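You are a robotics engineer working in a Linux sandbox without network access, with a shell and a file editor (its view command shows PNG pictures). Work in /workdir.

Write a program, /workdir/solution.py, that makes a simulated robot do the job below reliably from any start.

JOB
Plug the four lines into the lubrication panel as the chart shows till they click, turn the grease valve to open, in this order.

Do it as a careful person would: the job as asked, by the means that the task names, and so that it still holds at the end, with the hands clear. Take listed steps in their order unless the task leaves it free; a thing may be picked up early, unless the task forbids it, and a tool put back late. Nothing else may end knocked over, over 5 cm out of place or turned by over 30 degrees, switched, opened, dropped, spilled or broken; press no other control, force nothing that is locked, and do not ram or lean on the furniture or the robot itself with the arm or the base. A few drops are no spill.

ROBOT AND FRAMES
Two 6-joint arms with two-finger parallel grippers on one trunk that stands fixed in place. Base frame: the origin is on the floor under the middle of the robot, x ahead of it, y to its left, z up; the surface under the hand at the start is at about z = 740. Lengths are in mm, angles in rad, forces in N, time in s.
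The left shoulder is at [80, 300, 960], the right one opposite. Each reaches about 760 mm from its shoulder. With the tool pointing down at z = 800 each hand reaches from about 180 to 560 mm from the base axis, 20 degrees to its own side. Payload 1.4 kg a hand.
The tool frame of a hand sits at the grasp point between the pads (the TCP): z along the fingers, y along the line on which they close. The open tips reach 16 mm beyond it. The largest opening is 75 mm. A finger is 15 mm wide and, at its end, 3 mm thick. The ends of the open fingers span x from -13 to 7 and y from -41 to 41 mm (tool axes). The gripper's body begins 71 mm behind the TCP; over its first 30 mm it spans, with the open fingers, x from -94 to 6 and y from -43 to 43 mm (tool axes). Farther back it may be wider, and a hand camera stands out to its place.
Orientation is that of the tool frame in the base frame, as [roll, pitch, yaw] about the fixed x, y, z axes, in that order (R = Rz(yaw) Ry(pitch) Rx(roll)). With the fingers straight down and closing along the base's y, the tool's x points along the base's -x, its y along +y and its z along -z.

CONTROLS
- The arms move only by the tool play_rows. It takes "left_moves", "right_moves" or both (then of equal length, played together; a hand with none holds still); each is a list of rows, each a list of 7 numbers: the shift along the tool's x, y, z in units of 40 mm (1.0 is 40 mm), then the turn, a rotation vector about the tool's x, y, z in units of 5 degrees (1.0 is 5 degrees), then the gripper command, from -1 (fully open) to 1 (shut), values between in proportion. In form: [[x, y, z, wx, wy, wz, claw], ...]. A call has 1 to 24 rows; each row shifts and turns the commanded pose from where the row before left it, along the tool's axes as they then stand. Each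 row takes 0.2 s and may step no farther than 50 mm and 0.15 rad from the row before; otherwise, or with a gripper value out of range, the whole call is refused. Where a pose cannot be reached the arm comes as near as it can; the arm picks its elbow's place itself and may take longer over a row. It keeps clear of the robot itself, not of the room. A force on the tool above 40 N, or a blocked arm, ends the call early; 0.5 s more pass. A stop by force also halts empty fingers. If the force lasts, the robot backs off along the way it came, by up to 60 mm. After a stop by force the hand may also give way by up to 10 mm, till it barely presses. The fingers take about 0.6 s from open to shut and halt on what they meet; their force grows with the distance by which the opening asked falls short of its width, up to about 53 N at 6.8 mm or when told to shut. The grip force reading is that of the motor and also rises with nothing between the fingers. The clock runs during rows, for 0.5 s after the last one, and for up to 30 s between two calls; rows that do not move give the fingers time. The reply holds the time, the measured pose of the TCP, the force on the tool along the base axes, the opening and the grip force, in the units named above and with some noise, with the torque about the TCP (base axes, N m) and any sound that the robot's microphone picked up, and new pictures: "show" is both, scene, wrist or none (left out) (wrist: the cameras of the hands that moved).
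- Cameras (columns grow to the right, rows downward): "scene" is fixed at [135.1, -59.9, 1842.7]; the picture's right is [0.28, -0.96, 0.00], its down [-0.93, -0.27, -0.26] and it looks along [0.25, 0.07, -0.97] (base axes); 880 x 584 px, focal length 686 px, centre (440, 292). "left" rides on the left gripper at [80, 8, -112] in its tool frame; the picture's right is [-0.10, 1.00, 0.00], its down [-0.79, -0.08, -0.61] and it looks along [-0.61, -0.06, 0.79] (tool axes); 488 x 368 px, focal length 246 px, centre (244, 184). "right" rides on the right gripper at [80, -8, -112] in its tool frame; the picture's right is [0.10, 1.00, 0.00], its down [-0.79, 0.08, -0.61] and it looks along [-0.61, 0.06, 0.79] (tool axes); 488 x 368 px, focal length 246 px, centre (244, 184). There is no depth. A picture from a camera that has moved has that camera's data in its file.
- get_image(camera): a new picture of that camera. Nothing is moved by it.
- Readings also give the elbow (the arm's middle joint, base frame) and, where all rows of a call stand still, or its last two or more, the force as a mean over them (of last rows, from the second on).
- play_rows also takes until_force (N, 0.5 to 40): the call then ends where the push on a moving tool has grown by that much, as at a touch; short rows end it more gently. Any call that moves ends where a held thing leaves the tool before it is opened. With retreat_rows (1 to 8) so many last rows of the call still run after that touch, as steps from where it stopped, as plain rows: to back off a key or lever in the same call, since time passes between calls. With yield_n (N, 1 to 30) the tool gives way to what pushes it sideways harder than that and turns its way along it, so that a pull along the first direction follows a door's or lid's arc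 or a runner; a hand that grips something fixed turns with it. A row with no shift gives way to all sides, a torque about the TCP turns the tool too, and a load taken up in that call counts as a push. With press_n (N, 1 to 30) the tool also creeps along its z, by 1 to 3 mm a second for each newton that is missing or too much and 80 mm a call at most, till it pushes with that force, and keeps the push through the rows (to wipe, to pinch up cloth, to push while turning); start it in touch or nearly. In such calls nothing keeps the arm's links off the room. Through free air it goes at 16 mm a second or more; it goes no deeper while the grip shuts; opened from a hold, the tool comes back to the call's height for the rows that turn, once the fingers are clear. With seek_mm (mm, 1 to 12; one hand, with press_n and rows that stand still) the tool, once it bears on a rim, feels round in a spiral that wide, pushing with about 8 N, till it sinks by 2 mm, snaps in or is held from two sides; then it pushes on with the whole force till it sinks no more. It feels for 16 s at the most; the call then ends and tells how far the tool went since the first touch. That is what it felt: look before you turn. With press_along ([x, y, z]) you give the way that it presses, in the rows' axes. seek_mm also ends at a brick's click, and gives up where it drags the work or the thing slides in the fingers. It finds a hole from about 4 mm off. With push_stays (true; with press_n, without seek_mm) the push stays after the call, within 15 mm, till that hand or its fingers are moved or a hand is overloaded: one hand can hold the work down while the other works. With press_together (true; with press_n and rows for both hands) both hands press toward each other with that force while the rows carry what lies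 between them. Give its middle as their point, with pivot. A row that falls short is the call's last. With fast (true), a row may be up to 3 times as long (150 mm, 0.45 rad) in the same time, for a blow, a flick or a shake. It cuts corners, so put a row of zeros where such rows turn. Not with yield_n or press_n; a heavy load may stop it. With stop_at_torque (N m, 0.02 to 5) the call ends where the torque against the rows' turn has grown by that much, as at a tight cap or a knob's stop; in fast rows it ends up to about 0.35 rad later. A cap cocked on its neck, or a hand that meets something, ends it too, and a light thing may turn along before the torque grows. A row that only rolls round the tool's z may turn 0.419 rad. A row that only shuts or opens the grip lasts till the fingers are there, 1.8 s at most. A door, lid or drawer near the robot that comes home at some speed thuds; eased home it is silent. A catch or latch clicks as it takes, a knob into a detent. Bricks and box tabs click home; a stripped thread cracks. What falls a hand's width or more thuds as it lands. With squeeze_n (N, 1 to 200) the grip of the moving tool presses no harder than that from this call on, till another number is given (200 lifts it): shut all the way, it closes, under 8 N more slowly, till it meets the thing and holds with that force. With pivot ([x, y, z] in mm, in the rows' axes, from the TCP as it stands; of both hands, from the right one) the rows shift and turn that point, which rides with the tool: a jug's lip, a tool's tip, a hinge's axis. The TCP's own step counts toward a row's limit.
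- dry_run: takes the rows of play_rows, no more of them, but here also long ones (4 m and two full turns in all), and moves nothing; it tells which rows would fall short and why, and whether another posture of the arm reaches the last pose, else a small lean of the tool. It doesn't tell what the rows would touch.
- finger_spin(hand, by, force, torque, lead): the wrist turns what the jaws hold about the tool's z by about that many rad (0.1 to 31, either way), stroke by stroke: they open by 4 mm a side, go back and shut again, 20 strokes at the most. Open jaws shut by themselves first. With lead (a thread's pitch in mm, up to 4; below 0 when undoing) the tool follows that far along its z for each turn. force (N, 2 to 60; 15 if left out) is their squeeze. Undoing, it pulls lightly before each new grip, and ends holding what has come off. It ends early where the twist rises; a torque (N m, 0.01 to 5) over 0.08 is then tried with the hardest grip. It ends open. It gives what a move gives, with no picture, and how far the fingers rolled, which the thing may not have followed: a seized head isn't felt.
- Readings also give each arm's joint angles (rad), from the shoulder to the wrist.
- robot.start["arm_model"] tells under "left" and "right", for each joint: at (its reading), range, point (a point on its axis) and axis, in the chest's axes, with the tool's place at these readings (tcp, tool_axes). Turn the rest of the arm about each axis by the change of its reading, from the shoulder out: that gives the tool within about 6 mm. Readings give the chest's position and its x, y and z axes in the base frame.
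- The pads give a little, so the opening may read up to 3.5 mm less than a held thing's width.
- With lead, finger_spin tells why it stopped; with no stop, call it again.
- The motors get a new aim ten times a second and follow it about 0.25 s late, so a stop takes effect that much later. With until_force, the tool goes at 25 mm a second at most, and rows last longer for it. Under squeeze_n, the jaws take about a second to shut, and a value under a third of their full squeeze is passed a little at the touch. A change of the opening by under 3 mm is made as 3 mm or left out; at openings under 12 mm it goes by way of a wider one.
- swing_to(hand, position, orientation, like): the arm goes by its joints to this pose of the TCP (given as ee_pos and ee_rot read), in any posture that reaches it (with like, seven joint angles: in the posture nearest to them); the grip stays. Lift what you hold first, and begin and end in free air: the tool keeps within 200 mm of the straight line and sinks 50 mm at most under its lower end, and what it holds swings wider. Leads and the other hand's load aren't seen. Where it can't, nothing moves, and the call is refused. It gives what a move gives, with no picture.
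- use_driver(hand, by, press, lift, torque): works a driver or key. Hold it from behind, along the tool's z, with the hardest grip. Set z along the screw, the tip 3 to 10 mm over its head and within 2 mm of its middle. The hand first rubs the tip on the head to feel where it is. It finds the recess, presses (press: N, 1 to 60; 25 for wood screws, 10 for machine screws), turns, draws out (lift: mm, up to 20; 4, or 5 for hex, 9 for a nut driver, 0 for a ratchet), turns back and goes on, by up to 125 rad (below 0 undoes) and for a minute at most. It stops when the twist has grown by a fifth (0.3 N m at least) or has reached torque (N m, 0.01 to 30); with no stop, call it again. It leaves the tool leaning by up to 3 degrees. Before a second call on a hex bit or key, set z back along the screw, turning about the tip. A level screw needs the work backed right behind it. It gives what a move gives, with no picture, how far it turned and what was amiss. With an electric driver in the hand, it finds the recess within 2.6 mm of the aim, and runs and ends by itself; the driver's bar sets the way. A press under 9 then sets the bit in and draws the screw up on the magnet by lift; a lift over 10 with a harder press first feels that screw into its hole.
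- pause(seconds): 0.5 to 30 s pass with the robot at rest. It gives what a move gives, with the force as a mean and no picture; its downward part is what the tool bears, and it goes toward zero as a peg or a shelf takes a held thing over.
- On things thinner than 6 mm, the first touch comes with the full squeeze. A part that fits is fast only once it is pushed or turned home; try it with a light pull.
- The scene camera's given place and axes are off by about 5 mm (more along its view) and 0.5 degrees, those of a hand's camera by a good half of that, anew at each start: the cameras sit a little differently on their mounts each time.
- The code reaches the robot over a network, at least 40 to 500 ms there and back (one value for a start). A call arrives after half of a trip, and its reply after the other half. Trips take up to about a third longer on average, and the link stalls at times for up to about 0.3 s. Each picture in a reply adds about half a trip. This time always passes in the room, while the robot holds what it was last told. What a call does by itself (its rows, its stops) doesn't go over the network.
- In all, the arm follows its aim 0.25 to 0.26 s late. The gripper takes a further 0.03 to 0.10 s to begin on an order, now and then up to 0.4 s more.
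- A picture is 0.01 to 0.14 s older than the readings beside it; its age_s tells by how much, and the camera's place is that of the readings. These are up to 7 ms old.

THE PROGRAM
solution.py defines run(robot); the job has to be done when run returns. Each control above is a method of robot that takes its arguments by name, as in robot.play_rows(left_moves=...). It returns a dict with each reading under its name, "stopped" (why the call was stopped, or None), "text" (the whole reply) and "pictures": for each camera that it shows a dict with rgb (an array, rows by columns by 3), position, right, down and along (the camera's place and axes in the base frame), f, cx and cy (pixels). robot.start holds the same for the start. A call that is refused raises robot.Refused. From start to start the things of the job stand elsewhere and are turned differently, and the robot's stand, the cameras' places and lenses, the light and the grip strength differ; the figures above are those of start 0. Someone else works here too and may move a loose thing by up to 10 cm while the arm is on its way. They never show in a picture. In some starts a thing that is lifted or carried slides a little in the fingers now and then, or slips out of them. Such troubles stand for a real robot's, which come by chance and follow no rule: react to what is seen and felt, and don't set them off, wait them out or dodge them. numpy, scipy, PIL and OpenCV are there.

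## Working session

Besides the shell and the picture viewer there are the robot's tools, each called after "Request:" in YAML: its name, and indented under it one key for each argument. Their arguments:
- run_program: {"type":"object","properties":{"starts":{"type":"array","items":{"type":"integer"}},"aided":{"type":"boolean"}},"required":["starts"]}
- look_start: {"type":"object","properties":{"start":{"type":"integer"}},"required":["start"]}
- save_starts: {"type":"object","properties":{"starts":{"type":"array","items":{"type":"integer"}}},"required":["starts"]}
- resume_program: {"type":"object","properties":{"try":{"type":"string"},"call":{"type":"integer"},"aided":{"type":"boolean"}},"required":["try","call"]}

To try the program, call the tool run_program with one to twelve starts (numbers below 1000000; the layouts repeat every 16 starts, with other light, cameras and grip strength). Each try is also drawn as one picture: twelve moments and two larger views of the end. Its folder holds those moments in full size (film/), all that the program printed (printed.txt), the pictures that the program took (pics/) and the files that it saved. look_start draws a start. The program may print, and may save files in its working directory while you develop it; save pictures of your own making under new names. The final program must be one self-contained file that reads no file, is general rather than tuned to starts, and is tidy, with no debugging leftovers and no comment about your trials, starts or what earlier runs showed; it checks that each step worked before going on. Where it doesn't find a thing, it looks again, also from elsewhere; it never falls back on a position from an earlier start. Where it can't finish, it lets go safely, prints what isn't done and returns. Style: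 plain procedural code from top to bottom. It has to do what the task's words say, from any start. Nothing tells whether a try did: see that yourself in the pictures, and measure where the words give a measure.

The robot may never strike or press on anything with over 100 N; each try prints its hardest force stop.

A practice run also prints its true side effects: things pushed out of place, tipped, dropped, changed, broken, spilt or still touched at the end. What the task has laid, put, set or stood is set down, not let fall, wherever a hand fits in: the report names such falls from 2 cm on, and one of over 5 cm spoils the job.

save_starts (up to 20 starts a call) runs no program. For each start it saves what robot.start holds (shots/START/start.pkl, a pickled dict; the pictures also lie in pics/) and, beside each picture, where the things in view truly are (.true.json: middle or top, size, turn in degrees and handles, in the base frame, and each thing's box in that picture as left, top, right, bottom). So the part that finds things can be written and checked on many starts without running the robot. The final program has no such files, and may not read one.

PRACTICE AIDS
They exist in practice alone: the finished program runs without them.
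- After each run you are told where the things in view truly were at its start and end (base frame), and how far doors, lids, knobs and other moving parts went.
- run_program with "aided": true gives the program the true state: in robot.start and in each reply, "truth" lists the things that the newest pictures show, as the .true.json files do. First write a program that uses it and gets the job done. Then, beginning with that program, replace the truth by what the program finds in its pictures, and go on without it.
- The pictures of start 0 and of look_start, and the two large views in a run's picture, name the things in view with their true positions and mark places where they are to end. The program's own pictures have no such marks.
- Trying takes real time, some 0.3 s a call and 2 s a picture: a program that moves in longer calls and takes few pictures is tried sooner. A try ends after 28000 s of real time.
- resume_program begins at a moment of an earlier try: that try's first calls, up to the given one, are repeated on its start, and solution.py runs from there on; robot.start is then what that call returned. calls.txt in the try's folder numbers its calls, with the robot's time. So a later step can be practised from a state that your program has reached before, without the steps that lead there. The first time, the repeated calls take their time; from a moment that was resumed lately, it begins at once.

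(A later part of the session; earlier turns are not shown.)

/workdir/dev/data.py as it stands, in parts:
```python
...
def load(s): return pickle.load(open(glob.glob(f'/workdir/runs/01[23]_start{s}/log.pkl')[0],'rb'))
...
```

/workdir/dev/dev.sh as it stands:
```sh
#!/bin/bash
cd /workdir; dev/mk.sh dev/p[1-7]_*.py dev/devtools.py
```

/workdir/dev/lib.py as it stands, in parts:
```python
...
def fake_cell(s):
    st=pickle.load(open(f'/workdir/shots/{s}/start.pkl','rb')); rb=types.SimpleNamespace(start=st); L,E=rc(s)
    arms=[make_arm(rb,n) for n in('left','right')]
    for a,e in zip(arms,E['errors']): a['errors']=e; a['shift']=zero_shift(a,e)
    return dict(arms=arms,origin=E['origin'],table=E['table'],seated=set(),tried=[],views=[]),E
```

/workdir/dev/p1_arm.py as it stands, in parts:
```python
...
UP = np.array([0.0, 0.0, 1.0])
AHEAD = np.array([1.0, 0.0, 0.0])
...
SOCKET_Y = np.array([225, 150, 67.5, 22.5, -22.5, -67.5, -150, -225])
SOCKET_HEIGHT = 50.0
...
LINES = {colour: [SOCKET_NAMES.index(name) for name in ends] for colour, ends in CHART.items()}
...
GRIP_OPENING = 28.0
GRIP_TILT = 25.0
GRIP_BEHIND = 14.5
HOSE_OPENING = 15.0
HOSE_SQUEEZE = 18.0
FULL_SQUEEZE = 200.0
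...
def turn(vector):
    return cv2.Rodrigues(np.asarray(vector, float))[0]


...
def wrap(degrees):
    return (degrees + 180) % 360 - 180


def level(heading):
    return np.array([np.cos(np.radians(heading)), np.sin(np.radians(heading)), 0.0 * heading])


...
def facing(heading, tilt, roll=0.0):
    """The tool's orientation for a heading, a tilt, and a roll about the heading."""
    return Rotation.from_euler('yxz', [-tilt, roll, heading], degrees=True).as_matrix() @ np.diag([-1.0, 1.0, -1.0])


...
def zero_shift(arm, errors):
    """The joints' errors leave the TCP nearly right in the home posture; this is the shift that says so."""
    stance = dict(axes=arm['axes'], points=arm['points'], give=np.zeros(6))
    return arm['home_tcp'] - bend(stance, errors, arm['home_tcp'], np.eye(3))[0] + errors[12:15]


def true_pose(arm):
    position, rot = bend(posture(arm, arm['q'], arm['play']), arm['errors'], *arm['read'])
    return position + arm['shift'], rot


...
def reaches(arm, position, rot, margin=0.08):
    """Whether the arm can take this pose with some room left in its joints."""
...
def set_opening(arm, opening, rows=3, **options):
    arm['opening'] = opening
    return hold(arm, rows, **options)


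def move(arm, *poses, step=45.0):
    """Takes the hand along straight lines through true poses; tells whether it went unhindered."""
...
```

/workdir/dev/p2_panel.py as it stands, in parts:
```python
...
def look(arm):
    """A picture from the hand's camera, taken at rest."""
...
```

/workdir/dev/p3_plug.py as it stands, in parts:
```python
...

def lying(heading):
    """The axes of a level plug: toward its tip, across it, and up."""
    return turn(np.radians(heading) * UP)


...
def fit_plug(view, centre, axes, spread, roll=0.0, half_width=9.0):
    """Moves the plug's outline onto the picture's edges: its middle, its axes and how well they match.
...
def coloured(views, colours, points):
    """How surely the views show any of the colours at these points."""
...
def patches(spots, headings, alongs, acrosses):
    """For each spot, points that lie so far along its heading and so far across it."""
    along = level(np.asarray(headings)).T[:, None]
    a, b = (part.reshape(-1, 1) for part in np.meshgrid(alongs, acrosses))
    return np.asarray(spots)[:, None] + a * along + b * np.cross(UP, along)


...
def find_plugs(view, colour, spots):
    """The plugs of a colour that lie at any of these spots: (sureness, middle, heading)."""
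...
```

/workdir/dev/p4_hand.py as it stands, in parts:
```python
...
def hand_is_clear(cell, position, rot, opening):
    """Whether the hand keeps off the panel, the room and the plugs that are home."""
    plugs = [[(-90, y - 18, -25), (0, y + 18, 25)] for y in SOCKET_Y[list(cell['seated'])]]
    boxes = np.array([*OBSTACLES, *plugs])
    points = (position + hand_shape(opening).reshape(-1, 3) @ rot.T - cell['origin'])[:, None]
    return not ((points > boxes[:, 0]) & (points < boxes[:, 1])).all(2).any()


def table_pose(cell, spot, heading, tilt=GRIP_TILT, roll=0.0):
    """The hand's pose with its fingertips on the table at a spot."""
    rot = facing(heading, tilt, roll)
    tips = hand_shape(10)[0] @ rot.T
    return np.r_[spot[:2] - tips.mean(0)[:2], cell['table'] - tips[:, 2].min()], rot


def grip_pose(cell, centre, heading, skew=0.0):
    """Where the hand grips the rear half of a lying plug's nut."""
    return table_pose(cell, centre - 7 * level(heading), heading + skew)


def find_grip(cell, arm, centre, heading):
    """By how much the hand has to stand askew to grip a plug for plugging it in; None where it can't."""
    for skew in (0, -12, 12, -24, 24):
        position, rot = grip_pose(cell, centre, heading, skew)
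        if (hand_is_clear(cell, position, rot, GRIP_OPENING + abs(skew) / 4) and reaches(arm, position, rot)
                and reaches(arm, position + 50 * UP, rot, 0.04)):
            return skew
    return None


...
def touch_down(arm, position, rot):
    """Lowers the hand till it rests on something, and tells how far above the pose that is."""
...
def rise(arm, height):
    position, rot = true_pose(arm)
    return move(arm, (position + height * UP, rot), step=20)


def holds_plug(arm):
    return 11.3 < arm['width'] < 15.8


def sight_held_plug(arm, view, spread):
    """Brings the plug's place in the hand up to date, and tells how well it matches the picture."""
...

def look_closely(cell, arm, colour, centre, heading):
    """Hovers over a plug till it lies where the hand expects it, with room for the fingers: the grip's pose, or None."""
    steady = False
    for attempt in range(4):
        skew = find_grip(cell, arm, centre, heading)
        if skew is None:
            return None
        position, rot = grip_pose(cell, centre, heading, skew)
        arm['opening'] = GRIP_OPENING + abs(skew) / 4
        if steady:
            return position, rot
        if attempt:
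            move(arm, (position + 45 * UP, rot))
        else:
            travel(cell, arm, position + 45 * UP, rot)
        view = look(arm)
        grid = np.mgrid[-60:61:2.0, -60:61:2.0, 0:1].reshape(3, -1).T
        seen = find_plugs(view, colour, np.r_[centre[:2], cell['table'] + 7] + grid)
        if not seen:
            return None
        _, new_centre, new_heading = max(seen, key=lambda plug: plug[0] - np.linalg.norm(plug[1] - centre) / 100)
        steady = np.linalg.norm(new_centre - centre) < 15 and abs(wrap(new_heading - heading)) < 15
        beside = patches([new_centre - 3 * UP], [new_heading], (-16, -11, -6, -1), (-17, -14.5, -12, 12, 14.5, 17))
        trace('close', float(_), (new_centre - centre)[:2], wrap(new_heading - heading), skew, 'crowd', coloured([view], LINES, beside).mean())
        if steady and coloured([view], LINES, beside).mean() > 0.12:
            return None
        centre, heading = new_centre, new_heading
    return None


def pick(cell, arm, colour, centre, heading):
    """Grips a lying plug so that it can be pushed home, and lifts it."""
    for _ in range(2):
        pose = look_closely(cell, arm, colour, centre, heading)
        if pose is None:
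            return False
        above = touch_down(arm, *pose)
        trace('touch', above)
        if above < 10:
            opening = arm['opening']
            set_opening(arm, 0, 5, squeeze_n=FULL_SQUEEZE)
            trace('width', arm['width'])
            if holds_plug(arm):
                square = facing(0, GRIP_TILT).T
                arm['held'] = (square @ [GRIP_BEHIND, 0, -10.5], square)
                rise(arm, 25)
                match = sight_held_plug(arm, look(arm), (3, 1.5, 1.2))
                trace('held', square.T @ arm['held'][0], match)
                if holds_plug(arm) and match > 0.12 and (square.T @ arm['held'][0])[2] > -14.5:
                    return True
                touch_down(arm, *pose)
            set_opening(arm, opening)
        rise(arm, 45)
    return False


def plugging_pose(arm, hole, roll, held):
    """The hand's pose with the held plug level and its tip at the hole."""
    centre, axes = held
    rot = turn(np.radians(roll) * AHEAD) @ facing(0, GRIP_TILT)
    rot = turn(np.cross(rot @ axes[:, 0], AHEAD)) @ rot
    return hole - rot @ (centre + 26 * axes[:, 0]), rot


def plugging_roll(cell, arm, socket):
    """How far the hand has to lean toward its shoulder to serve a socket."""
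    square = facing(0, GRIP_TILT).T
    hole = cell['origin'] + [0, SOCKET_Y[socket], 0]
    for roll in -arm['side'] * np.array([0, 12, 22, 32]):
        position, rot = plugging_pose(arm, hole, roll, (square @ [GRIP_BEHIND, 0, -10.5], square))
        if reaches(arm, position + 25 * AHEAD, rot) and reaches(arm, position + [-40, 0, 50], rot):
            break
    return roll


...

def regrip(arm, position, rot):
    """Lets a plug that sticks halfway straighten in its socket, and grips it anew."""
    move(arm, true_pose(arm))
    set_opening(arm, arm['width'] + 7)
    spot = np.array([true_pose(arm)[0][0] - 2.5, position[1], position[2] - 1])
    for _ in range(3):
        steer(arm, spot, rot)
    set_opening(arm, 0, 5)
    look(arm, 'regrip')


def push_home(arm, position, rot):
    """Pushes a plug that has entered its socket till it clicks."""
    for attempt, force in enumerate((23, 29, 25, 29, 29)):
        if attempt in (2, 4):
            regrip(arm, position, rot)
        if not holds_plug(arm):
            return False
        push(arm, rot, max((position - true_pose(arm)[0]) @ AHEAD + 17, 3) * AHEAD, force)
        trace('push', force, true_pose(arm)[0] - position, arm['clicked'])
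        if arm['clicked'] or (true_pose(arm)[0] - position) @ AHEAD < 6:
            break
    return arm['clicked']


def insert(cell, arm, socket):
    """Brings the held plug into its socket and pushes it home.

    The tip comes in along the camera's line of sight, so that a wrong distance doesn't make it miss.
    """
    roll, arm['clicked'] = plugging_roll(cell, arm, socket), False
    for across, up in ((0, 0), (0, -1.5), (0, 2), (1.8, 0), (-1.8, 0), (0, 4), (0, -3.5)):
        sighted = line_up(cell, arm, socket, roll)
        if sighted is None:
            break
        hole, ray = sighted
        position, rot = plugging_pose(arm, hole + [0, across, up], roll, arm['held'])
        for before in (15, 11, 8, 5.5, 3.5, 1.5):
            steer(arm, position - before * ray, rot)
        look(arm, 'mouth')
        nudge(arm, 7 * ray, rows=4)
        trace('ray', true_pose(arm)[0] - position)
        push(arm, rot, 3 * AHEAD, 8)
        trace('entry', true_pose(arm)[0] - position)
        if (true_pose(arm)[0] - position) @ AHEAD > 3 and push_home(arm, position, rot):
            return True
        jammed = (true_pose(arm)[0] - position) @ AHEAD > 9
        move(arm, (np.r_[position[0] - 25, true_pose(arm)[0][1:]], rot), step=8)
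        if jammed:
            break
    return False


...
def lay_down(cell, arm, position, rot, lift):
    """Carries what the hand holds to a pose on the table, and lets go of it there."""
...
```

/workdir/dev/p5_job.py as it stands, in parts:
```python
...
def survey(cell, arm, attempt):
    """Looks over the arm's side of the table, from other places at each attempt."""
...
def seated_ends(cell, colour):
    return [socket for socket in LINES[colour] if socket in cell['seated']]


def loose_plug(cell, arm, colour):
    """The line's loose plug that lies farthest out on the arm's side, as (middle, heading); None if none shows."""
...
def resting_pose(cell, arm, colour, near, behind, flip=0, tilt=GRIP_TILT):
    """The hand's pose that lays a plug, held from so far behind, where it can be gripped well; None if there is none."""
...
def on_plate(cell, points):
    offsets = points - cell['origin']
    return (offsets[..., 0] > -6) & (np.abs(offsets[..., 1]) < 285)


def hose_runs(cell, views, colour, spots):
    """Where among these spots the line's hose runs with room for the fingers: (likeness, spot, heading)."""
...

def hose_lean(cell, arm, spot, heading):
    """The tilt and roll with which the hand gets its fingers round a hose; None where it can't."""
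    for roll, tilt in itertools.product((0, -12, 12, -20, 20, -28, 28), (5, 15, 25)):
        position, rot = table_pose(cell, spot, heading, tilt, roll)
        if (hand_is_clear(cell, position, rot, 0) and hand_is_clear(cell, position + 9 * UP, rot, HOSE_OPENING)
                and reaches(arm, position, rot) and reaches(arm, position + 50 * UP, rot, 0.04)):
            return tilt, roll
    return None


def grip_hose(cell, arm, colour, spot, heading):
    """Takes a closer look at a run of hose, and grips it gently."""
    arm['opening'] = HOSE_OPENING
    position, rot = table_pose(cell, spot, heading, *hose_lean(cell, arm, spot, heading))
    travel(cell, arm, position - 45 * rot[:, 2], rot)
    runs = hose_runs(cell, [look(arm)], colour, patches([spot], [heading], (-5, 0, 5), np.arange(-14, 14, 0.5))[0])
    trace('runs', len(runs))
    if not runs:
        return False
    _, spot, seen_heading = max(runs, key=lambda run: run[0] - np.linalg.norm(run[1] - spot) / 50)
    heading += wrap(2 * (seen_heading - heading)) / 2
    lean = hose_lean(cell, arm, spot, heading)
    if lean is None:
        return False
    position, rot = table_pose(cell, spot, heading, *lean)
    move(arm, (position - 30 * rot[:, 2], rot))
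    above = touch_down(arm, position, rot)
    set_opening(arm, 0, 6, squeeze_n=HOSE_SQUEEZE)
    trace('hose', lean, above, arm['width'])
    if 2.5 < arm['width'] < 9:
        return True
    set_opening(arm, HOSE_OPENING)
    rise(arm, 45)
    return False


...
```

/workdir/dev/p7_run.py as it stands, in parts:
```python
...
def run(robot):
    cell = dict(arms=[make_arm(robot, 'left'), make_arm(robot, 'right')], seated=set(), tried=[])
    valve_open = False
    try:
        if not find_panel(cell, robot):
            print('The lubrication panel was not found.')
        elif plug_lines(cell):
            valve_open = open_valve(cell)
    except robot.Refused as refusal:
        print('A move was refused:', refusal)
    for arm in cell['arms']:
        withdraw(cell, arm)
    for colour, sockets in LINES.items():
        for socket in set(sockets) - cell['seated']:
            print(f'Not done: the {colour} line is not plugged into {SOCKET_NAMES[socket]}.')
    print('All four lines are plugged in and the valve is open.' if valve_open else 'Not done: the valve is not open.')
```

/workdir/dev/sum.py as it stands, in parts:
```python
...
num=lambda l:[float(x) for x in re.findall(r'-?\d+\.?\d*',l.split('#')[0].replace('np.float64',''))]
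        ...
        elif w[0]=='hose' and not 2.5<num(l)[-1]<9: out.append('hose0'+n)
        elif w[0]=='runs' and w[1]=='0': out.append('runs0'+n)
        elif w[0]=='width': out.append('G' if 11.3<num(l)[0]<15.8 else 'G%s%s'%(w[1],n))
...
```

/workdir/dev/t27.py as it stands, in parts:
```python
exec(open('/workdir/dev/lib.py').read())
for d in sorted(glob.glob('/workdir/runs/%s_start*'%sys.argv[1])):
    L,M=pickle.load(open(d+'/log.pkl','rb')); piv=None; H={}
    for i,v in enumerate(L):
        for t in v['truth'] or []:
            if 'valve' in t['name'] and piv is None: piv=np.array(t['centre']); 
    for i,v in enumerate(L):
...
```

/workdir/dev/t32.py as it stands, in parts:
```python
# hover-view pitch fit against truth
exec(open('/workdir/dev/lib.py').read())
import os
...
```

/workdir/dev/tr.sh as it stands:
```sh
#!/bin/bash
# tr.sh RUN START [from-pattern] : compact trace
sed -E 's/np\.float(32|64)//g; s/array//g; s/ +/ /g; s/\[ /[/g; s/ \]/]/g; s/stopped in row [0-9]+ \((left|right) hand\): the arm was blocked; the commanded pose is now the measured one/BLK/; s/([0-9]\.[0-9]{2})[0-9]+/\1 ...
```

View /workdir/v/a.png

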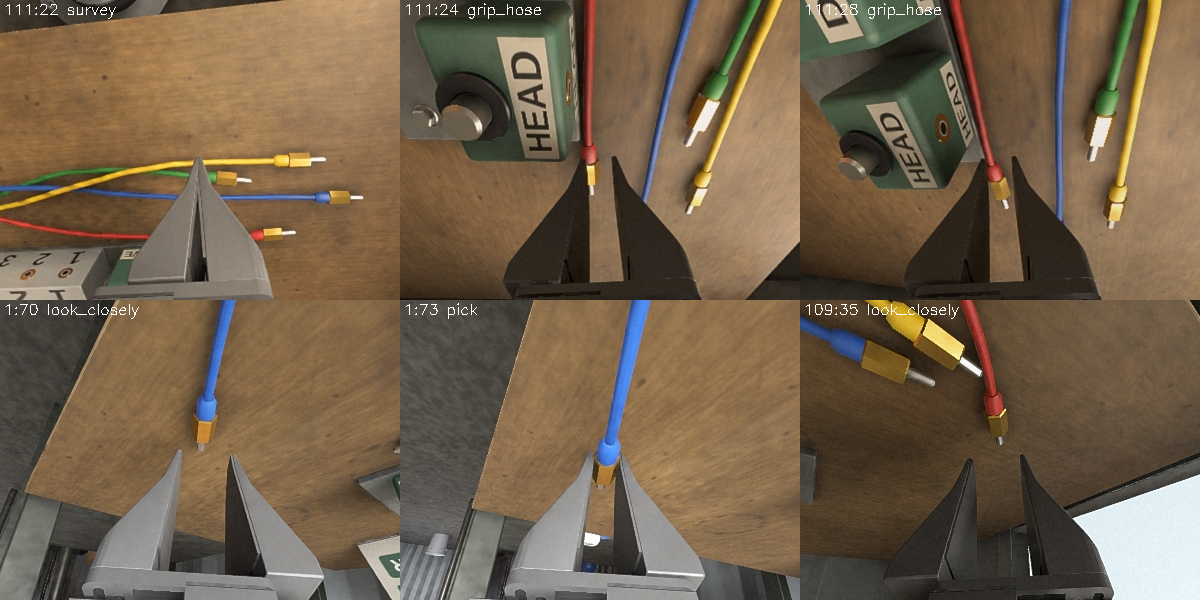

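```bash
cd /workdir && python3 - <<'E'
p='dev/p3_plug.py'; s=open(p).read()
s=s.replace('''def lying(heading):
    """The axes of a level plug: toward its tip, across it, and up."""
    return turn(np.radians(heading) * UP)
''','''def lying(heading, pitch=0.0):
    """The axes of a plug with its tip so far down: toward the tip, across it, and up."""
    return Rotation.from_euler('yz', [pitch, heading], degrees=True).as_matrix()
''')
s=s.rstrip('\n')+'''


def fit_pitch(view, centre, heading):
    """A bowed hose can tip its plug onto the pin: the plug's middle and its pitch, seen from behind."""
    fits = []
    for pitch in (0, 3.5, 7, 10.5):
        raised = centre + 10 * np.sin(np.radians(pitch)) * UP - 0.4 * pitch * level(heading)
        middle, _, match = fit_plug(view, raised, lying(heading, pitch), (3, 1, 0.01, 0.01, 3))
        fits.append((match - 0.005 * pitch, middle, 1.15 * pitch))
    return max(fits, key=lambda fit: fit[0])[1:]


'''
open(p,'w').write(s)

p='dev/p4_hand.py'; s=open(p).read()
s=s.replace('''def grip_pose(cell, centre, heading, skew=0.0):
    """Where the hand grips the rear half of a lying plug's nut."""
    return table_pose(cell, centre - 7 * level(heading), heading + skew)


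def find_grip(cell, arm, centre, heading):''','''def grip_pose(cell, centre, heading, skew=0.0, pitch=0.0):
    """Where the hand grips the rear half of a lying plug's nut."""
    return table_pose(cell, centre - (7 + 0.15 * pitch) * level(heading), heading + skew, GRIP_TILT + pitch)


def usual_hold(pitch=0.0):
    """The plug's middle and axes in the tool's frame, as a grip leaves them."""
    square = facing(0, GRIP_TILT).T
    return square @ [GRIP_BEHIND, 0, -10.5 + 24 * np.sin(np.radians(pitch))], square


def find_grip(cell, arm, centre, heading, pitch=0.0):''')
s=s.replace('''        position, rot = grip_pose(cell, centre, heading, skew)
        if (hand_is_clear''','''        position, rot = grip_pose(cell, centre, heading, skew, pitch)
        if (hand_is_clear''')
a=s.index('def look_closely'); b=s.index('def plugging_pose')
s=s[:a]+'''def look_closely(cell, arm, colour, centre, heading):
    """Hovers over a plug till it lies where the hand expects it: (middle, heading, pitch), or None.

    None also where other lines leave no room for the fingers.
    """
    for attempt in range(3):
        skew = find_grip(cell, arm, centre, heading)
        if skew is None:
            return None
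        position, rot = grip_pose(cell, centre, heading, skew)
        arm['opening'] = GRIP_OPENING + abs(skew) / 4
        if attempt:
            move(arm, (position + 45 * UP, rot))
        else:
            travel(cell, arm, position + 45 * UP, rot)
        view = look(arm)
        grid = np.mgrid[-60:61:2.0, -60:61:2.0, 0:1].reshape(3, -1).T
        seen = find_plugs(view, colour, np.r_[centre[:2], cell['table'] + 7] + grid)
        if not seen:
            return None
        _, new_centre, new_heading = max(seen, key=lambda plug: plug[0] - np.linalg.norm(plug[1] - centre) / 100)
        steady = np.linalg.norm(new_centre - centre) < 15 and abs(wrap(new_heading - heading)) < 15
        beside = patches([new_centre - 3 * UP], [new_heading], (-16, -11, -6, -1), (-17, -14.5, -12, 12, 14.5, 17))
        trace('close', float(_), (new_centre - centre)[:2], wrap(new_heading - heading), skew, 'crowd', coloured([view], LINES, beside).mean())
        centre, heading = new_centre, new_heading
        if steady:
            centre, pitch = fit_pitch(view, centre, heading)
            return (centre, heading, pitch) if coloured([view], LINES, beside).mean() < 0.12 else None
    return None


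def pick(cell, arm, colour, centre, heading):
    """Grips a lying plug so that it can be pushed home, and lifts it."""
    for _ in range(2):
        plug = look_closely(cell, arm, colour, centre, heading)
        skew = plug and find_grip(cell, arm, *plug)
        if skew is None:
            return False
        centre, heading, pitch = plug
        pose = grip_pose(cell, centre, heading, skew, pitch)
        arm['opening'] = opening = GRIP_OPENING + abs(skew) / 4
        if pitch:
            move(arm, (pose[0] + 35 * UP, pose[1]))
        above = touch_down(arm, *pose)
        trace('touch', above, float(pitch))
        if above < 10:
            set_opening(arm, 0, 5, squeeze_n=FULL_SQUEEZE)
            trace('width', arm['width'])
            if holds_plug(arm):
                arm['held'] = usual_hold(pitch)
                rise(arm, 25)
                match = sight_held_plug(arm, look(arm), (3, 1.5, 1.2))
                place = arm['held'][1].T @ arm['held'][0]
                trace('held', place, match)
                if holds_plug(arm) and match > 0.12 and place[2] > -14.5:
                    return True
                touch_down(arm, *pose)
            set_opening(arm, opening)
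        rise(arm, 45)
    return False


'''+s[b:]
s=s.replace('''    square = facing(0, GRIP_TILT).T
    hole = cell['origin'] + [0, SOCKET_Y[socket], 0]
    for roll in''','''    hole = cell['origin'] + [0, SOCKET_Y[socket], 0]
    for roll in''').replace("plugging_pose(arm, hole, roll, (square @ [GRIP_BEHIND, 0, -10.5], square))","plugging_pose(hole, roll, usual_hold())")
s=s.replace("def plugging_pose(arm, hole","def plugging_pose(hole").replace("plugging_pose(arm, ","plugging_pose(")
s=s.replace('''    goal, goal_rot = plugging_pose(cell['origin'] + [-40, SOCKET_Y[socket], 45], plugging_roll(cell, arm, socket),
                                   arm['held'])''','''    front = cell['origin'] + [-40, SOCKET_Y[socket], 45]
    goal, goal_rot = plugging_pose(front, plugging_roll(cell, arm, socket), arm['held'])''')
s=s.replace('''def regrip(arm, position, rot):
    """Lets a plug that sticks halfway straighten in its socket, and grips it anew."""''','''def regrip(cell, arm, position, rot):
    """Lets a plug that sticks halfway straighten in its socket, and grips it anew, farther from the panel."""''')
s=s.replace("spot = np.array([true_pose(arm)[0][0] - 2.5, position[1], position[2] - 1])","spot = np.array([min(true_pose(arm)[0][0] - 2.5, cell['origin'][0] - 29), position[1], position[2] - 1])")
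s=s.replace("def push_home(arm,","def push_home(cell, arm,").replace("regrip(arm, position, rot)\n        if not","regrip(cell, arm, position, rot)\n        if not").replace("and push_home(arm,","and push_home(cell, arm,")
open(p,'w').write(s)

p='dev/p5_job.py'; s=open(p).read()
a=s.index('def hose_lean')
s=s[:a]+'''def find_lean(cell, arm, spot, heading, opening=HOSE_OPENING):
    """The tilt and roll with which the hand gets its fingers round the line at a spot; None where it can't."""
    for roll, tilt in itertools.product((0, -12, 12, -20, 20, -28, 28), (5, 15, 25)):
        position, rot = table_pose(cell, spot, heading, tilt, roll)
        if (hand_is_clear(cell, position, rot, opening - HOSE_OPENING)
                and hand_is_clear(cell, position + 9 * UP, rot, opening)
                and reaches(arm, position, rot) and reaches(arm, position + 50 * UP, rot, 0.04)):
            return tilt, roll
    return None


def grip_line(cell, arm, colour, spot, heading, opening):
    """Grips the line gently: by its plug where the opening is wide, else by its hose after a closer look."""
    arm['opening'] = opening
    lean = find_lean(cell, arm, spot, heading, opening)
    position, rot = table_pose(cell, spot, heading, *lean)
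    travel(cell, arm, position - 45 * rot[:, 2], rot)
    if opening == HOSE_OPENING:
        runs = hose_runs(cell, [look(arm)], colour, patches([spot], [heading], (-5, 0, 5), np.arange(-14, 14, 0.5))[0])
        trace('runs', len(runs))
        if not runs:
            return False
        _, spot, seen_heading = max(runs, key=lambda run: run[0] - np.linalg.norm(run[1] - spot) / 50)
        heading += wrap(2 * (seen_heading - heading)) / 2
        position, rot = table_pose(cell, spot, heading, *(find_lean(cell, arm, spot, heading) or lean))
    move(arm, (position - 30 * rot[:, 2], rot))
    above = touch_down(arm, position, rot)
    set_opening(arm, 0, 6, squeeze_n=HOSE_SQUEEZE)
    trace('hose', lean, above, arm['width'])
    if 2.5 < arm['width'] < opening - 6:
        return True
    set_opening(arm, opening)
    rise(arm, 45)
    return False


def shift_line(cell, arm, colour, plug):
    """Takes the line by its plug or its hose, and lays that end where it can be gripped for plugging."""
    origin, tried = cell['origin'], cell['tried'][colour]
    near = origin + [-120, arm['side'] * 450, -SOCKET_HEIGHT] if plug is None else plug[0]
    holds = [] if plug is None else [(65, plug[0] - 6 * level(plug[1]), plug[1], GRIP_OPENING)]
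    for likeness, spot, heading in hose_runs(cell, cell['views'], colour, cell['grid'] - 3 * UP):
        distance = np.linalg.norm(near - spot)
        if distance > 34 and all(np.linalg.norm(origin + [0, SOCKET_Y[socket], 0] - spot) > 150
                                 for socket in seated_ends(cell, colour)):
            cost = distance + 60 * (1 - likeness) + 40 * (1 + len(tried)) * on_plate(cell, spot + 8.5 * AHEAD)
            holds.append((cost, spot, heading + 180 * (level(heading) @ (near - spot) < 0), HOSE_OPENING))
    choices = [(cost + flip / 4 + 100 * sum(np.linalg.norm(spot - other) < 20 for other in tried), spot, heading, opening, flip)
               for cost, spot, heading, opening in holds for flip in (0, 180)]
    for _, spot, heading, opening, flip in sorted(choices, key=lambda choice: choice[0])[:80]:
        lean = find_lean(cell, arm, spot, heading + flip, opening)
        behind = min(np.linalg.norm(near - spot), 160)
        rest = lean and resting_pose(cell, arm, colour, spot + behind * level(heading), behind, flip, lean[0])
        if rest:
            trace('shift', colour, (spot - origin)[:2], heading, flip, lean, behind)
            tried.append(spot)
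            if not grip_line(cell, arm, colour, spot, heading + flip, opening):
                return False
            rise(arm, 15)
            lay_down(cell, arm, *rest, max(behind + 10, 40))
            return True
    return False


'''
s=s.replace("trace('hose', lean, above, arm['width'])","trace('hose' if opening == HOSE_OPENING else 'byplug', lean, above, arm['width'])")
open(p,'w').write(s)
p='dev/p7_run.py'; s=open(p).read()
s=s.replace("seated=set(), tried=[])","seated=set(),\n                tried={colour: [] for colour in LINES})")
open(p,'w').write(s)
p='dev/sum.py'; s=open(p).read()
s=s.replace("        elif w[0]=='runs'","        elif w[0]=='byplug': out.append('byplug%.0f'%num(l)[-1]+n)\n        elif w[0]=='touch' and len(num(l))>1 and num(l)[1]>0: out.append('pitch%.0f'%num(l)[1]+n)\n        elif w[0]=='runs'")
open(p,'w').write(s)
p='dev/lib.py'; s=open(p).read()
s=s.replace("tried=[]","tried={c:[] for c in LINES}")
open(p,'w').write(s)
E
dev/dev.sh; cat > dev/t33.py <<'E'
# offline: what would shift_line choose. t33.py RUN S first last colour arm
exec(open('/workdir/dev/lib.py').read())
run,s,a,b,col,k=sys.argv[1:]
L,M=pickle.load(open(f'/workdir/runs/{run}_start{s}/log.pkl','rb'))
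cell,E=fake_cell(int(s)%16); cell['origin']=o=M['origin']; cell['table']=M['table']
for ar,e in zip(cell['arms'],M['errors']): ar['errors']=e; ar['shift']=zero_shift(ar,e)
arm=cell['arms'][int(k)]
travel=lambda *a:None; park=travel; it=iter(L[int(a):int(b)+1]); look=lambda arm:next(it)
trace=print; grip_line=lambda *a:False
survey(cell,arm,0); plug=loose_plug(cell,arm,col)
for _ in range(4):
    t=time.time(); shift_line(cell,arm,col,plug); print('%.1fs'%(time.time()-t))
E
python3 dev/t33.py 021 111 21 23 red 0
```

```text
1362 solution.py
seen red 2.1342859268188477 [ -8.49 310.18] 91.8570079634863
rest [-85. 420.  85.]
shift red [ -8.29 304.18] 91.8570079634863 0 (5, 0) 6.000000000000017
0.3s
rest [-85. 420.  85.]
shift red [-14. 275.] 96.0 0 (5, 0) 35.733665224478365
0.3s
rest [-85. 420.  85.]
shift red [ -8.29 304.18] 91.8570079634863 0 (5, 0) 6.000000000000017
0.3s
rest [-145.  330.   85.]
shift red [-15. 125.] 84.0 0 (15, -12) 160
0.3s
```

Request:
run_program:
  starts: [2,3,5,102,106,108,111,112]
  aided: true

```text
start 2: the program ran to its end; ended at 1058 s after 767 calls; force stops 2, the hardest at 40 N; side effects: none; picture: runs/022_start2/film.png
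truly, at the start (base frame, mm): red grease line middle [406.0, -74.0, 744.0]; red line plug middle [406.0, 180.0, 747.0], turned 91.0 degrees; red line plug middle [404.0, -328.0, 747.0], turned 81.0 degrees; yellow grease line middle [394.0, 42.0, 744.0]; yellow line plug middle [402.0, 296.0, 747.0], turned 95.0 degrees; yellow line plug middle [386.0, -212.0, 747.0], turned 87.0 degrees; blue grease line middle [331.0, 26.0, 744.0]; blue line plug middle [345.0, 280.0, 747.0], turned 86.0 degrees; blue line plug middle [317.0, -227.0, 747.0], turned 86.0 degrees; green grease line middle [227.0, -15.0, 744.0]; green line plug middle [239.0, 238.0, 747.0], turned 89.0 degrees; green line plug middle [216.0, -269.0, 747.0], turned 88.0 degrees; grease valve middle [490.0, 17.0, 826.0], turned to 0.0 degrees (shut 0.0, open 90.0); safety goggles middle [450.0, -630.0, 672.0], turned -60.0 degrees; grease line chart middle [750.0, 94.0, 873.0], turned -82.0 degrees
truly, at the end (base frame, mm): red grease line middle [280.0, 163.0, 766.0]; red line plug middle [410.0, 127.0, 790.0], turned 42.0 degrees; red line plug middle [410.0, 210.0, 790.0], turned 92.0 degrees; yellow grease line middle [288.0, 163.0, 772.0]; yellow line plug middle [410.0, 38.0, 790.0], turned -1.0 degrees; yellow line plug middle [410.0, 285.0, 790.0], turned 99.0 degrees; blue grease line middle [288.0, -42.0, 772.0]; blue line plug middle [410.0, -165.0, 790.0], turned 70.0 degrees; blue line plug middle [410.0, 82.0, 790.0], turned 158.0 degrees; green grease line middle [280.0, -53.0, 767.0]; green line plug middle [410.0, -90.0, 790.0], turned 90.0 degrees; green line plug middle [410.0, -7.0, 790.0], turned 104.0 degrees; grease valve middle [533.0, 60.0, 826.0], turned to 90.0 degrees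 (shut 0.0, open 90.0); safety goggles middle [450.0, -630.0, 672.0], turned -60.0 degrees
truly, parts that move: grease valve turns from 0 (shut) to 90 (open) degrees: 0 at the start, 0 to 90 on the way, 90 at the end
All four lines are plugged in and the valve is open.

start 3: the program ran to its end; ended at 831 s after 492 calls; force stops 0; side effects: none; picture: runs/022_start3/film.png
truly, at the start (base frame, mm): red grease line middle [490.0, 55.0, 745.0]; red line plug middle [455.0, 305.0, 747.0], turned 137.0 degrees; red line plug middle [504.0, -197.0, 747.0], turned 50.0 degrees; yellow grease line middle [490.0, -97.0, 744.0]; yellow line plug middle [503.0, 157.0, 747.0], turned 91.0 degrees; yellow line plug middle [482.0, -351.0, 747.0], turned 89.0 degrees; blue grease line middle [471.0, 67.0, 746.0]; blue line plug middle [496.0, 318.0, 747.0], turned 83.0 degrees; blue line plug middle [440.0, -185.0, 747.0], turned 114.0 degrees; green grease line middle [341.0, 71.0, 744.0]; green line plug middle [346.0, 325.0, 747.0], turned 90.0 degrees; green line plug middle [337.0, -183.0, 747.0], turned 90.0 degrees; grease valve middle [590.0, -33.0, 826.0], turned to 0.0 degrees (shut 0.0, open 90.0); grease line chart middle [759.0, -131.0, 873.0], turned -91.0 degrees
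truly, at the end (base frame, mm): red grease line middle [380.0, 115.0, 766.0]; red line plug middle [510.0, 77.0, 790.0], turned 73.0 degrees; red line plug middle [510.0, 160.0, 790.0], turned 113.0 degrees; yellow grease line middle [388.0, 112.0, 772.0]; yellow line plug middle [510.0, -13.0, 790.0], turned 47.0 degrees; yellow line plug middle [510.0, 235.0, 790.0], turned 151.0 degrees; blue grease line middle [388.0, -93.0, 771.0]; blue line plug middle [510.0, -215.0, 790.0], turned 72.0 degrees; blue line plug middle [510.0, 32.0, 790.0], turned 146.0 degrees; green grease line middle [379.0, -94.0, 766.0]; green line plug middle [510.0, -140.0, 790.0], turned 90.0 degrees; green line plug middle [510.0, -57.0, 790.0], turned 90.0 degrees; grease valve middle [633.0, 10.0, 826.0], turned to 90.0 degrees (shut 0.0, open 90.0); safety goggles middle [550.0, -680.0, 672.0], turned -60.0 degrees
truly, parts that move: grease valve turns from 0 (shut) to 90 (open) degrees: 0 at the start, 0 to 90 on the way, 90 at the end
Not done: the valve is not open.

start 5: the program ran to its end; ended at 651 s after 456 calls; force stops 1, the hardest at 40 N; side effects: none; picture: runs/022_start5/film.png
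truly, at the start (base frame, mm): red grease line middle [512.0, -185.0, 744.0]; red line plug middle [511.0, 70.0, 747.0], turned 83.0 degrees; red line plug middle [520.0, -438.0, 747.0], turned 83.0 degrees; yellow grease line middle [415.0, -7.0, 744.0]; yellow line plug middle [389.0, 243.0, 747.0], turned 111.0 degrees; yellow line plug middle [383.0, -256.0, 747.0], turned 76.0 degrees; blue grease line middle [441.0, -82.0, 745.0]; blue line plug middle [463.0, 171.0, 747.0], turned 92.0 degrees; blue line plug middle [403.0, -332.0, 747.0], turned -101.0 degrees; green grease line middle [397.0, -155.0, 745.0]; green line plug middle [345.0, 93.0, 747.0], turned 63.0 degrees; green line plug middle [461.0, -400.0, 747.0], turned 44.0 degrees; grease valve middle [590.0, -133.0, 826.0], turned to 0.0 degrees (shut 0.0, open 90.0); grease line chart middle [844.0, -244.0, 873.0], turned -89.0 degrees
truly, at the end (base frame, mm): red grease line middle [379.0, 17.0, 766.0]; red line plug middle [510.0, -23.0, 790.0], turned 73.0 degrees; red line plug middle [509.0, 60.0, 790.0], turned 117.0 degrees; yellow grease line middle [388.0, 12.0, 772.0]; yellow line plug middle [510.0, -112.0, 790.0], turned -88.0 degrees; yellow line plug middle [510.0, 135.0, 790.0], turned -169.0 degrees; blue grease line middle [389.0, -192.0, 771.0]; blue line plug middle [510.0, -315.0, 790.0], turned 36.0 degrees; blue line plug middle [510.0, -67.0, 790.0], turned -96.0 degrees; green grease line middle [380.0, -195.0, 765.0]; green line plug middle [510.0, -240.0, 790.0], turned -55.0 degrees; green line plug middle [510.0, -157.0, 790.0], turned 163.0 degrees; grease valve middle [633.0, -91.0, 826.0], turned to 88.9 degrees (shut 0.0, open 90.0); safety goggles middle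 [550.0, -780.0, 672.0], turned -60.0 degrees
truly, parts that move: grease valve turns from 0 (shut) to 90 (open) degrees: 0 at the start, 0 to 88.9 on the way, 88.9 at the end
All four lines are plugged in and the valve is open.

start 102: the program did not end by itself; ended at 596 s after 389 calls; force stops 1, the hardest at 40 N; side effects: none; picture: runs/022_start102/film.png
truly, at the start (base frame, mm): red grease line middle [440.0, 32.0, 744.0]; red line plug middle [434.0, 286.0, 747.0], turned 95.0 degrees; red line plug middle [442.0, -222.0, 747.0], turned 83.0 degrees; yellow grease line middle [412.0, -113.0, 770.0]; yellow line plug middle [540.0, 51.0, 808.0], turned 106.0 degrees; yellow line plug middle [425.0, -349.0, 747.0], turned 12.0 degrees; blue grease line middle [360.0, -40.0, 744.0]; blue line plug middle [348.0, 213.0, 747.0], turned 91.0 degrees; blue line plug middle [372.0, -294.0, 747.0], turned 92.0 degrees; green grease line middle [288.0, -14.0, 744.0]; green line plug middle [287.0, 240.0, 747.0], turned 92.0 degrees; green line plug middle [290.0, -268.0, 747.0], turned 91.0 degrees; grease valve middle [540.0, -83.0, 826.0], turned to 0.0 degrees (shut 0.0, open 90.0); grease line chart middle [718.0, -62.0, 873.0], turned -89.0 degrees
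truly, at the end (base frame, mm): red grease line middle [328.0, 69.0, 767.0]; red line plug middle [457.0, 27.0, 790.0], turned 90.0 degrees; red line plug middle [460.0, 110.0, 790.0], turned 90.0 degrees; yellow grease line middle [439.0, -110.0, 767.0]; yellow line plug middle [557.0, 50.0, 802.0], turned 89.0 degrees; yellow line plug middle [419.0, -354.0, 747.0], turned 2.0 degrees; blue grease line middle [338.0, -142.0, 771.0]; blue line plug middle [460.0, -265.0, 790.0], turned 56.0 degrees; blue line plug middle [460.0, -18.0, 790.0], turned 155.0 degrees; green grease line middle [329.0, -145.0, 766.0]; green line plug middle [460.0, -190.0, 790.0], turned -72.0 degrees; green line plug middle [460.0, -107.0, 790.0], turned 169.0 degrees; grease valve middle [540.0, -83.0, 826.0], turned to 0.0 degrees (shut 0.0, open 90.0); safety goggles middle [500.0, -730.0, 672.0], turned -60.0 degrees
truly, parts that move: grease valve turns from 0 (shut) to 90 (open) degrees: 0 at the start, 0 to 0 on the way, 0 at the end

start 106: the program ran to its end; ended at 779 s after 527 calls; force stops 0; side effects: none; picture: runs/022_start106/film.png
truly, at the start (base frame, mm): red grease line middle [434.0, -2.0, 744.0]; red line plug middle [406.0, 250.0, 747.0], turned 98.0 degrees; red line plug middle [462.0, -255.0, 747.0], turned 88.0 degrees; yellow grease line middle [307.0, -59.0, 744.0]; yellow line plug middle [321.0, 194.0, 747.0], turned 93.0 degrees; blue grease line middle [374.0, 90.0, 744.0]; blue line plug middle [360.0, 344.0, 747.0], turned 92.0 degrees; blue line plug middle [388.0, -164.0, 747.0], turned 92.0 degrees; green grease line middle [276.0, 86.0, 744.0]; green line plug middle [293.0, -167.0, 747.0], turned 95.0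 degrees; grease valve middle [540.0, 17.0, 826.0], turned to 0.0 degrees (shut 0.0, open 90.0); safety goggles middle [500.0, -630.0, 672.0], turned -60.0 degrees
truly, at the end (base frame, mm): red grease line middle [329.0, 168.0, 766.0]; red line plug middle [460.0, 127.0, 790.0], turned 53.0 degrees; red line plug middle [460.0, 210.0, 790.0], turned 116.0 degrees; yellow grease line middle [338.0, 163.0, 772.0]; yellow line plug middle [460.0, 38.0, 790.0], turned 77.0 degrees; yellow line plug middle [460.0, 285.0, 790.0], turned 118.0 degrees; blue grease line middle [339.0, -42.0, 771.0]; blue line plug middle [460.0, -165.0, 790.0], turned 81.0 degrees; blue line plug middle [460.0, 83.0, 790.0], turned -94.0 degrees; green grease line middle [330.0, -42.0, 765.0]; green line plug middle [460.0, -90.0, 790.0], turned 79.0 degrees; green line plug middle [460.0, -7.0, 790.0], turned 100.0 degrees; grease valve middle [583.0, 60.0, 826.0], turned to 90.0 degrees (shut 0.0, open 90.0); safety goggles middle [500.0, -630.0, 672.0], turned -60.0 degrees
truly, parts that move: grease valve turns from 0 (shut) to 90 (open) degrees: 0 at the start, 0 to 90 on the way, 90 at the end
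All four lines are plugged in and the valve is open.

start 108: the program ran to its end; ended at 726 s after 451 calls; force stops 1, the hardest at 40 N; side effects: none; picture: runs/022_start108/film.png
truly, at the start (base frame, mm): red grease line middle [486.0, -82.0, 745.0]; red line plug middle [505.0, 168.0, 747.0], turned 145.0 degrees; red line plug middle [447.0, -332.0, 747.0], turned 13.0 degrees; yellow grease line middle [424.0, 86.0, 745.0]; yellow line plug middle [436.0, 338.0, 747.0], turned 108.0 degrees; yellow line plug middle [365.0, -155.0, 747.0], turned -117.0 degrees; blue grease line middle [464.0, -76.0, 744.0]; blue line plug middle [440.0, 177.0, 747.0], turned 96.0 degrees; blue line plug middle [491.0, -328.0, 747.0], turned 64.0 degrees; green grease line middle [379.0, 45.0, 744.0]; green line plug middle [316.0, 290.0, 747.0], turned 122.0 degrees; green line plug middle [439.0, -200.0, 747.0], turned 35.0 degrees; grease valve middle [590.0, -33.0, 826.0], turned to 0.0 degrees (shut 0.0, open 90.0)
truly, at the end (base frame, mm): red grease line middle [380.0, 113.0, 766.0]; red line plug middle [510.0, 77.0, 790.0], turned 11.0 degrees; red line plug middle [510.0, 160.0, 790.0], turned 99.0 degrees; yellow grease line middle [388.0, 112.0, 772.0]; yellow line plug middle [510.0, -12.0, 790.0], turned 23.0 degrees; yellow line plug middle [510.0, 235.0, 790.0], turned 121.0 degrees; blue grease line middle [389.0, -92.0, 771.0]; blue line plug middle [510.0, -215.0, 790.0], turned 87.0 degrees; blue line plug middle [510.0, 32.0, 790.0], turned 114.0 degrees; green grease line middle [380.0, -92.0, 765.0]; green line plug middle [510.0, -140.0, 790.0], turned 74.0 degrees; green line plug middle [510.0, -57.0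, 790.0], turned -159.0 degrees; grease valve middle [633.0, 10.0, 826.0], turned to 90.0 degrees (shut 0.0, open 90.0); safety goggles middle [550.0, -680.0, 672.0], turned -60.0 degrees
truly, parts that move: grease valve turns from 0 (shut) to 90 (open) degrees: 0 at the start, 0 to 90 on the way, 90 at the end
All four lines are plugged in and the valve is open.

start 111: the program ran to its end; ended at 878 s after 630 calls; force stops 3, the hardest at 40 N; side effects: none; picture: runs/022_start111/film.png
truly, at the start (base frame, mm): red grease line middle [478.0, 121.0, 747.0]; red line plug middle [513.0, 368.0, 747.0], turned -178.0 degrees; red line plug middle [369.0, -102.0, 747.0], turned -42.0 degrees; yellow grease line middle [484.0, -30.0, 744.0]; yellow line plug middle [495.0, 221.0, 747.0], turned 85.0 degrees; yellow line plug middle [512.0, -281.0, 747.0], turned 103.0 degrees; blue grease line middle [445.0, 185.0, 745.0]; blue line plug middle [467.0, 438.0, 747.0], turned 118.0 degrees; blue line plug middle [424.0, -67.0, 747.0], turned 118.0 degrees; green grease line middle [435.0, 65.0, 744.0]; green line plug middle [436.0, 316.0, 747.0], turned 52.0 degrees; green line plug middle [443.0, -186.0, 747.0], turned 52.0 degrees; grease valve middle [590.0, 17.0, 826.0], turned to 0.0 degrees (shut 0.0, open 90.0); safety goggles middle [550.0, -630.0, 672.0], turned -60.0 degrees
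truly, at the end (base frame, mm): red grease line middle [379.0, 165.0, 767.0]; red line plug middle [510.0, 127.0, 790.0], turned 90.0 degrees; red line plug middle [510.0, 210.0, 790.0], turned 90.0 degrees; yellow grease line middle [388.0, 161.0, 775.0]; yellow line plug middle [510.0, 37.0, 790.0], turned 61.0 degrees; yellow line plug middle [510.0, 285.0, 790.0], turned -172.0 degrees; blue grease line middle [389.0, -40.0, 772.0]; blue line plug middle [510.0, -165.0, 790.0], turned 50.0 degrees; blue line plug middle [510.0, 82.0, 790.0], turned -93.0 degrees; green grease line middle [380.0, -42.0, 765.0]; green line plug middle [510.0, -90.0, 790.0], turned 69.0 degrees; green line plug middle [510.0, -7.0, 790.0], turned 95.0 degrees; grease valve middle [633.0, 60.0, 826.0], turned to 90.0 degrees (shut 0.0, open 90.0); safety goggles middle [550.0, -630.0, 672.0], turned -60.0 degrees
truly, parts that move: grease valve turns from 0 (shut) to 90 (open) degrees: 0 at the start, 0 to 90 on the way, 90 at the end
All four lines are plugged in and the valve is open.

start 112: the program ran to its end; ended at 902 s after 528 calls; force stops 0; side effects: none; picture: runs/022_start112/film.png
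truly, at the start (base frame, mm): red grease line middle [407.0, -75.0, 744.0]; red line plug middle [404.0, 179.0, 747.0], turned 92.0 degrees; red line plug middle [408.0, -329.0, 747.0], turned 82.0 degrees; yellow grease line middle [328.0, 182.0, 744.0]; yellow line plug middle [329.0, 436.0, 747.0], turned 96.0 degrees; yellow line plug middle [328.0, -72.0, 747.0], turned 88.0 degrees; blue grease line middle [437.0, 150.0, 744.0]; blue line plug middle [424.0, 404.0, 747.0], turned 92.0 degrees; blue line plug middle [449.0, -104.0, 747.0], turned 92.0 degrees; green grease line middle [283.0, -65.0, 744.0]; green line plug middle [286.0, 189.0, 747.0], turned 91.0 degrees; green line plug middle [282.0, -319.0, 747.0], turned 90.0 degrees; grease valve middle [540.0, 17.0, 826.0], turned to 0.0 degrees (shut 0.0, open 90.0); safety goggles middle [500.0, -630.0, 672.0], turned -60.0 degrees; grease line chart middle [785.0, -117.0, 873.0], turned -99.0 degrees
truly, at the end (base frame, mm): red grease line middle [329.0, 167.0, 766.0]; red line plug middle [460.0, 127.0, 790.0], turned 70.0 degrees; red line plug middle [460.0, 210.0, 790.0], turned 92.0 degrees; yellow grease line middle [338.0, 163.0, 772.0]; yellow line plug middle [460.0, 38.0, 790.0], turned 15.0 degrees; yellow line plug middle [460.0, 285.0, 790.0], turned 109.0 degrees; blue grease line middle [339.0, -42.0, 771.0]; blue line plug middle [460.0, -165.0, 790.0], turned -75.0 degrees; blue line plug middle [460.0, 82.0, 790.0], turned -93.0 degrees; green grease line middle [330.0, -44.0, 765.0]; green line plug middle [460.0, -90.0, 790.0], turned -61.0 degrees; green line plug middle [460.0, -7.0, 790.0], turned 105.0 degrees; grease valve middle [583.0, 60.0, 826.0], turned to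 89.4 degrees (shut 0.0, open 90.0); safety goggles middle [500.0, -630.0, 672.0], turned -60.0 degrees
truly, parts that move: grease valve turns from 0 (shut) to 90 (open) degrees: 0 at the start, 0 to 89.4 on the way, 89.4 at the end
All four lines are plugged in and the valve is open.
```

```bash
cd /workdir; python3 dev/sum.py 022; tail -5 runs/022_start102/printed.txt; tail -3 runs/022_start102/calls.txt | cut -c1-200; dev/tr.sh 022 102 | tail -3 | cut -c1-300; grep -E '^valve' runs/022_start3/trace.txt;  python3 dev/t27.py 022 | grep 02; dev/tr.sh 022 102 | sed -n '/plug red 2/,/plug red 1/p' | cut -c1-200
```

```text
102 P77#14 | cy#14 S runs0#21 S runs0#26 S hose0#30 | r2#30 G G e9 p14 ! | r1#40 S G e12 ! | cb#51 | g5#54 G e9 ! | g6#61 G e10 ! | b3#68 G e8 ! | b7#75 G G e9 ! | y4#85
106 P77#14 | cy#14 S | r2#21 G e9 ! | r1#28 G e11 ! | cb#35 S | g5#42 G e-0 e10 ! | g6#51 S G e1 e11 ! | b3#64 G e8 ! | b7#71 G e10 ! | y4#78 G e8 ! | y0#85 S G e10 ! v-2 v89
    stops: []
108 P77#14 | cy#14 | r2#17 S hose0#21 S byplug15#24 G e11 ! | r1#31 G e11 ! | cb#38 | g5#41 G e9 ! | g6#48 G e8 ! | b3#55 G e8 ! | b7#62 G e10 ! | y4#69 G e10 ! | y0#76 G e13 ! v-2 v85 v86
    stops: [(48, 'mouth', 'force')]
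111 P77#14 | cy#14 S | r2#21 S byplug15#24 G DROP170#29 G e11 ! | r1#36 G e10 ! | cb#43 S | g5#50 G e1 e11 ! | g6#59 G G e12 ! | b3#71 G G e10 ! | b7#87 G e1 e1 e10 ! | y4#98 G e9 ! | y0#105 G G e11 ! v-4 v89
    stops: [(29, 'pick', 'left'), (59, 'mouth', 'force'), (64, 'pick', 'left'), (80, 'line_', 'force'), (105, 'mouth', 'force'), (109, 'look_', 'left')]
112 P77#14 | cy#14 | r2#17 G e7 ! | r1#24 crowd#28 S byplug13#31 G e13 ! | cb#38 S | g5#45 G e-1 e8 ! | g6#54 S G e9 ! | b3#65 G e6 ! | b7#72 G e10 ! | y4#79 G e10 ! | y0#86 G e2 e2 e7 ! v-3 v91
    stops: []
2 P77#14 | cy#14 S | r2#21 S G e11 ! | r1#32 S G e11 ! | cb#43 | g5#46 S hose0#50 S byplug14#53 G e9 ! | g6#60 S pitch4#68 G e3 p3 e3 p4 e3 p4 e3 p4 e4 p-3 e3 p-7 e4 p4 G e6 p10 p5 e2 e10 ! | b3#94 G e10 ! | b7#101 S G e10 ! | y4#112 S G e9 ! | y0#127 G e7 ! v-4 v90
    stops: [(79, 'mouth', 'force'), (81, 'mouth', 'force')]
3 P77#14 | cy#14 S byplug19#17 | r2#20 G e10 ! | r1#27 S G e7 ! | cb#38 S | g5#45 G e9 ! | g6#52 G e10 ! | b3#59 G e10 ! | b7#66 G e9 ! | y4#73 G e10 ! | y0#80 G e10 ! v-4 v85 v87 v86
    stops: []
5 P77#14 | cy#14 | r2#17 S hose0#21 S G e8 ! | r1#32 G e10 ! | cb#39 | g5#42 G e10 ! | g6#49 G e1 e10 ! | b3#58 G e10 ! | b7#65 G e8 ! | y4#72 G e6 ! | y0#79 G e8 ! v-3 v87
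    stops: [(72, 'mouth', 'force')]
387 593.1 s play_rows
388 595.2 s play_rows
389 596.1 s play_rows
seen blue 2.10 [-125.55 -392.04] -74.92; close 2.10 [1.35 -0.69] -0.60 0 crowd 0.00; touch 2.18 0.00; width 14.40; held [21.94 1.79 -8.8] 0.12; close 2.09 [37.09 16.18] 12.09 0 crowd 0.00; close 2.12 [0.14 0.47] -0.39 0 crowd 0.00; touch 2.08 0.00; width 14.40; held [11.94 0.51 -11.79] 0.49 #83; 
line [12.15 0.27 -11.56] 0.41 1 14.40; ray [0.59 1.48 -0.17]; entry [8.54 0.96 -0.57]; push 23 [14.33 1.04 0.13] True #85; 
== plug yellow 4 309.60 #85; 
valve -4 0.82 #94
valve 85 0.98 #95
valve 87 0.99 #96
valve 86 0.99 #97
== plug red 2 128.50 #30; 
seen red 2.05 [-32.11 -178.09] -91.90 #33; 
seen red 2.02 [-36.95 328.85] 90.33; close 1.92 [2.72 -1.62] 0.10 0 crowd 0.00; touch 1.40 0.00; width 14.40; held [21.74 -0.16 -8.82] 0.11; close 1.92 [-15.57 0.34] 6.91 0 crowd 0.00; close 1.95 [-0.
line [12.27 0.4 -12.06] 0.34 1 14.40; ray [2.05 -0.22 -1.21]; entry [9.15 0.22 -1.01]; push 23 [13.62 0.65 -0.81] False; push 29 [14.14 1.07 0.24] True #40; 
== plug red 1 221.20 #40; Traceback (most recent call last):
  File "/workdir/dev/t27.py", line 3, in <module>
    L,M=pickle.load(open(d+'/log.pkl','rb')); piv=None; H={}
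                    ~~~~^^^^^^^^^^^^^^^^^^^
FileNotFoundError: [Errno 2] No such file or directory: '/workdir/runs/022_start102/log.pkl'
```

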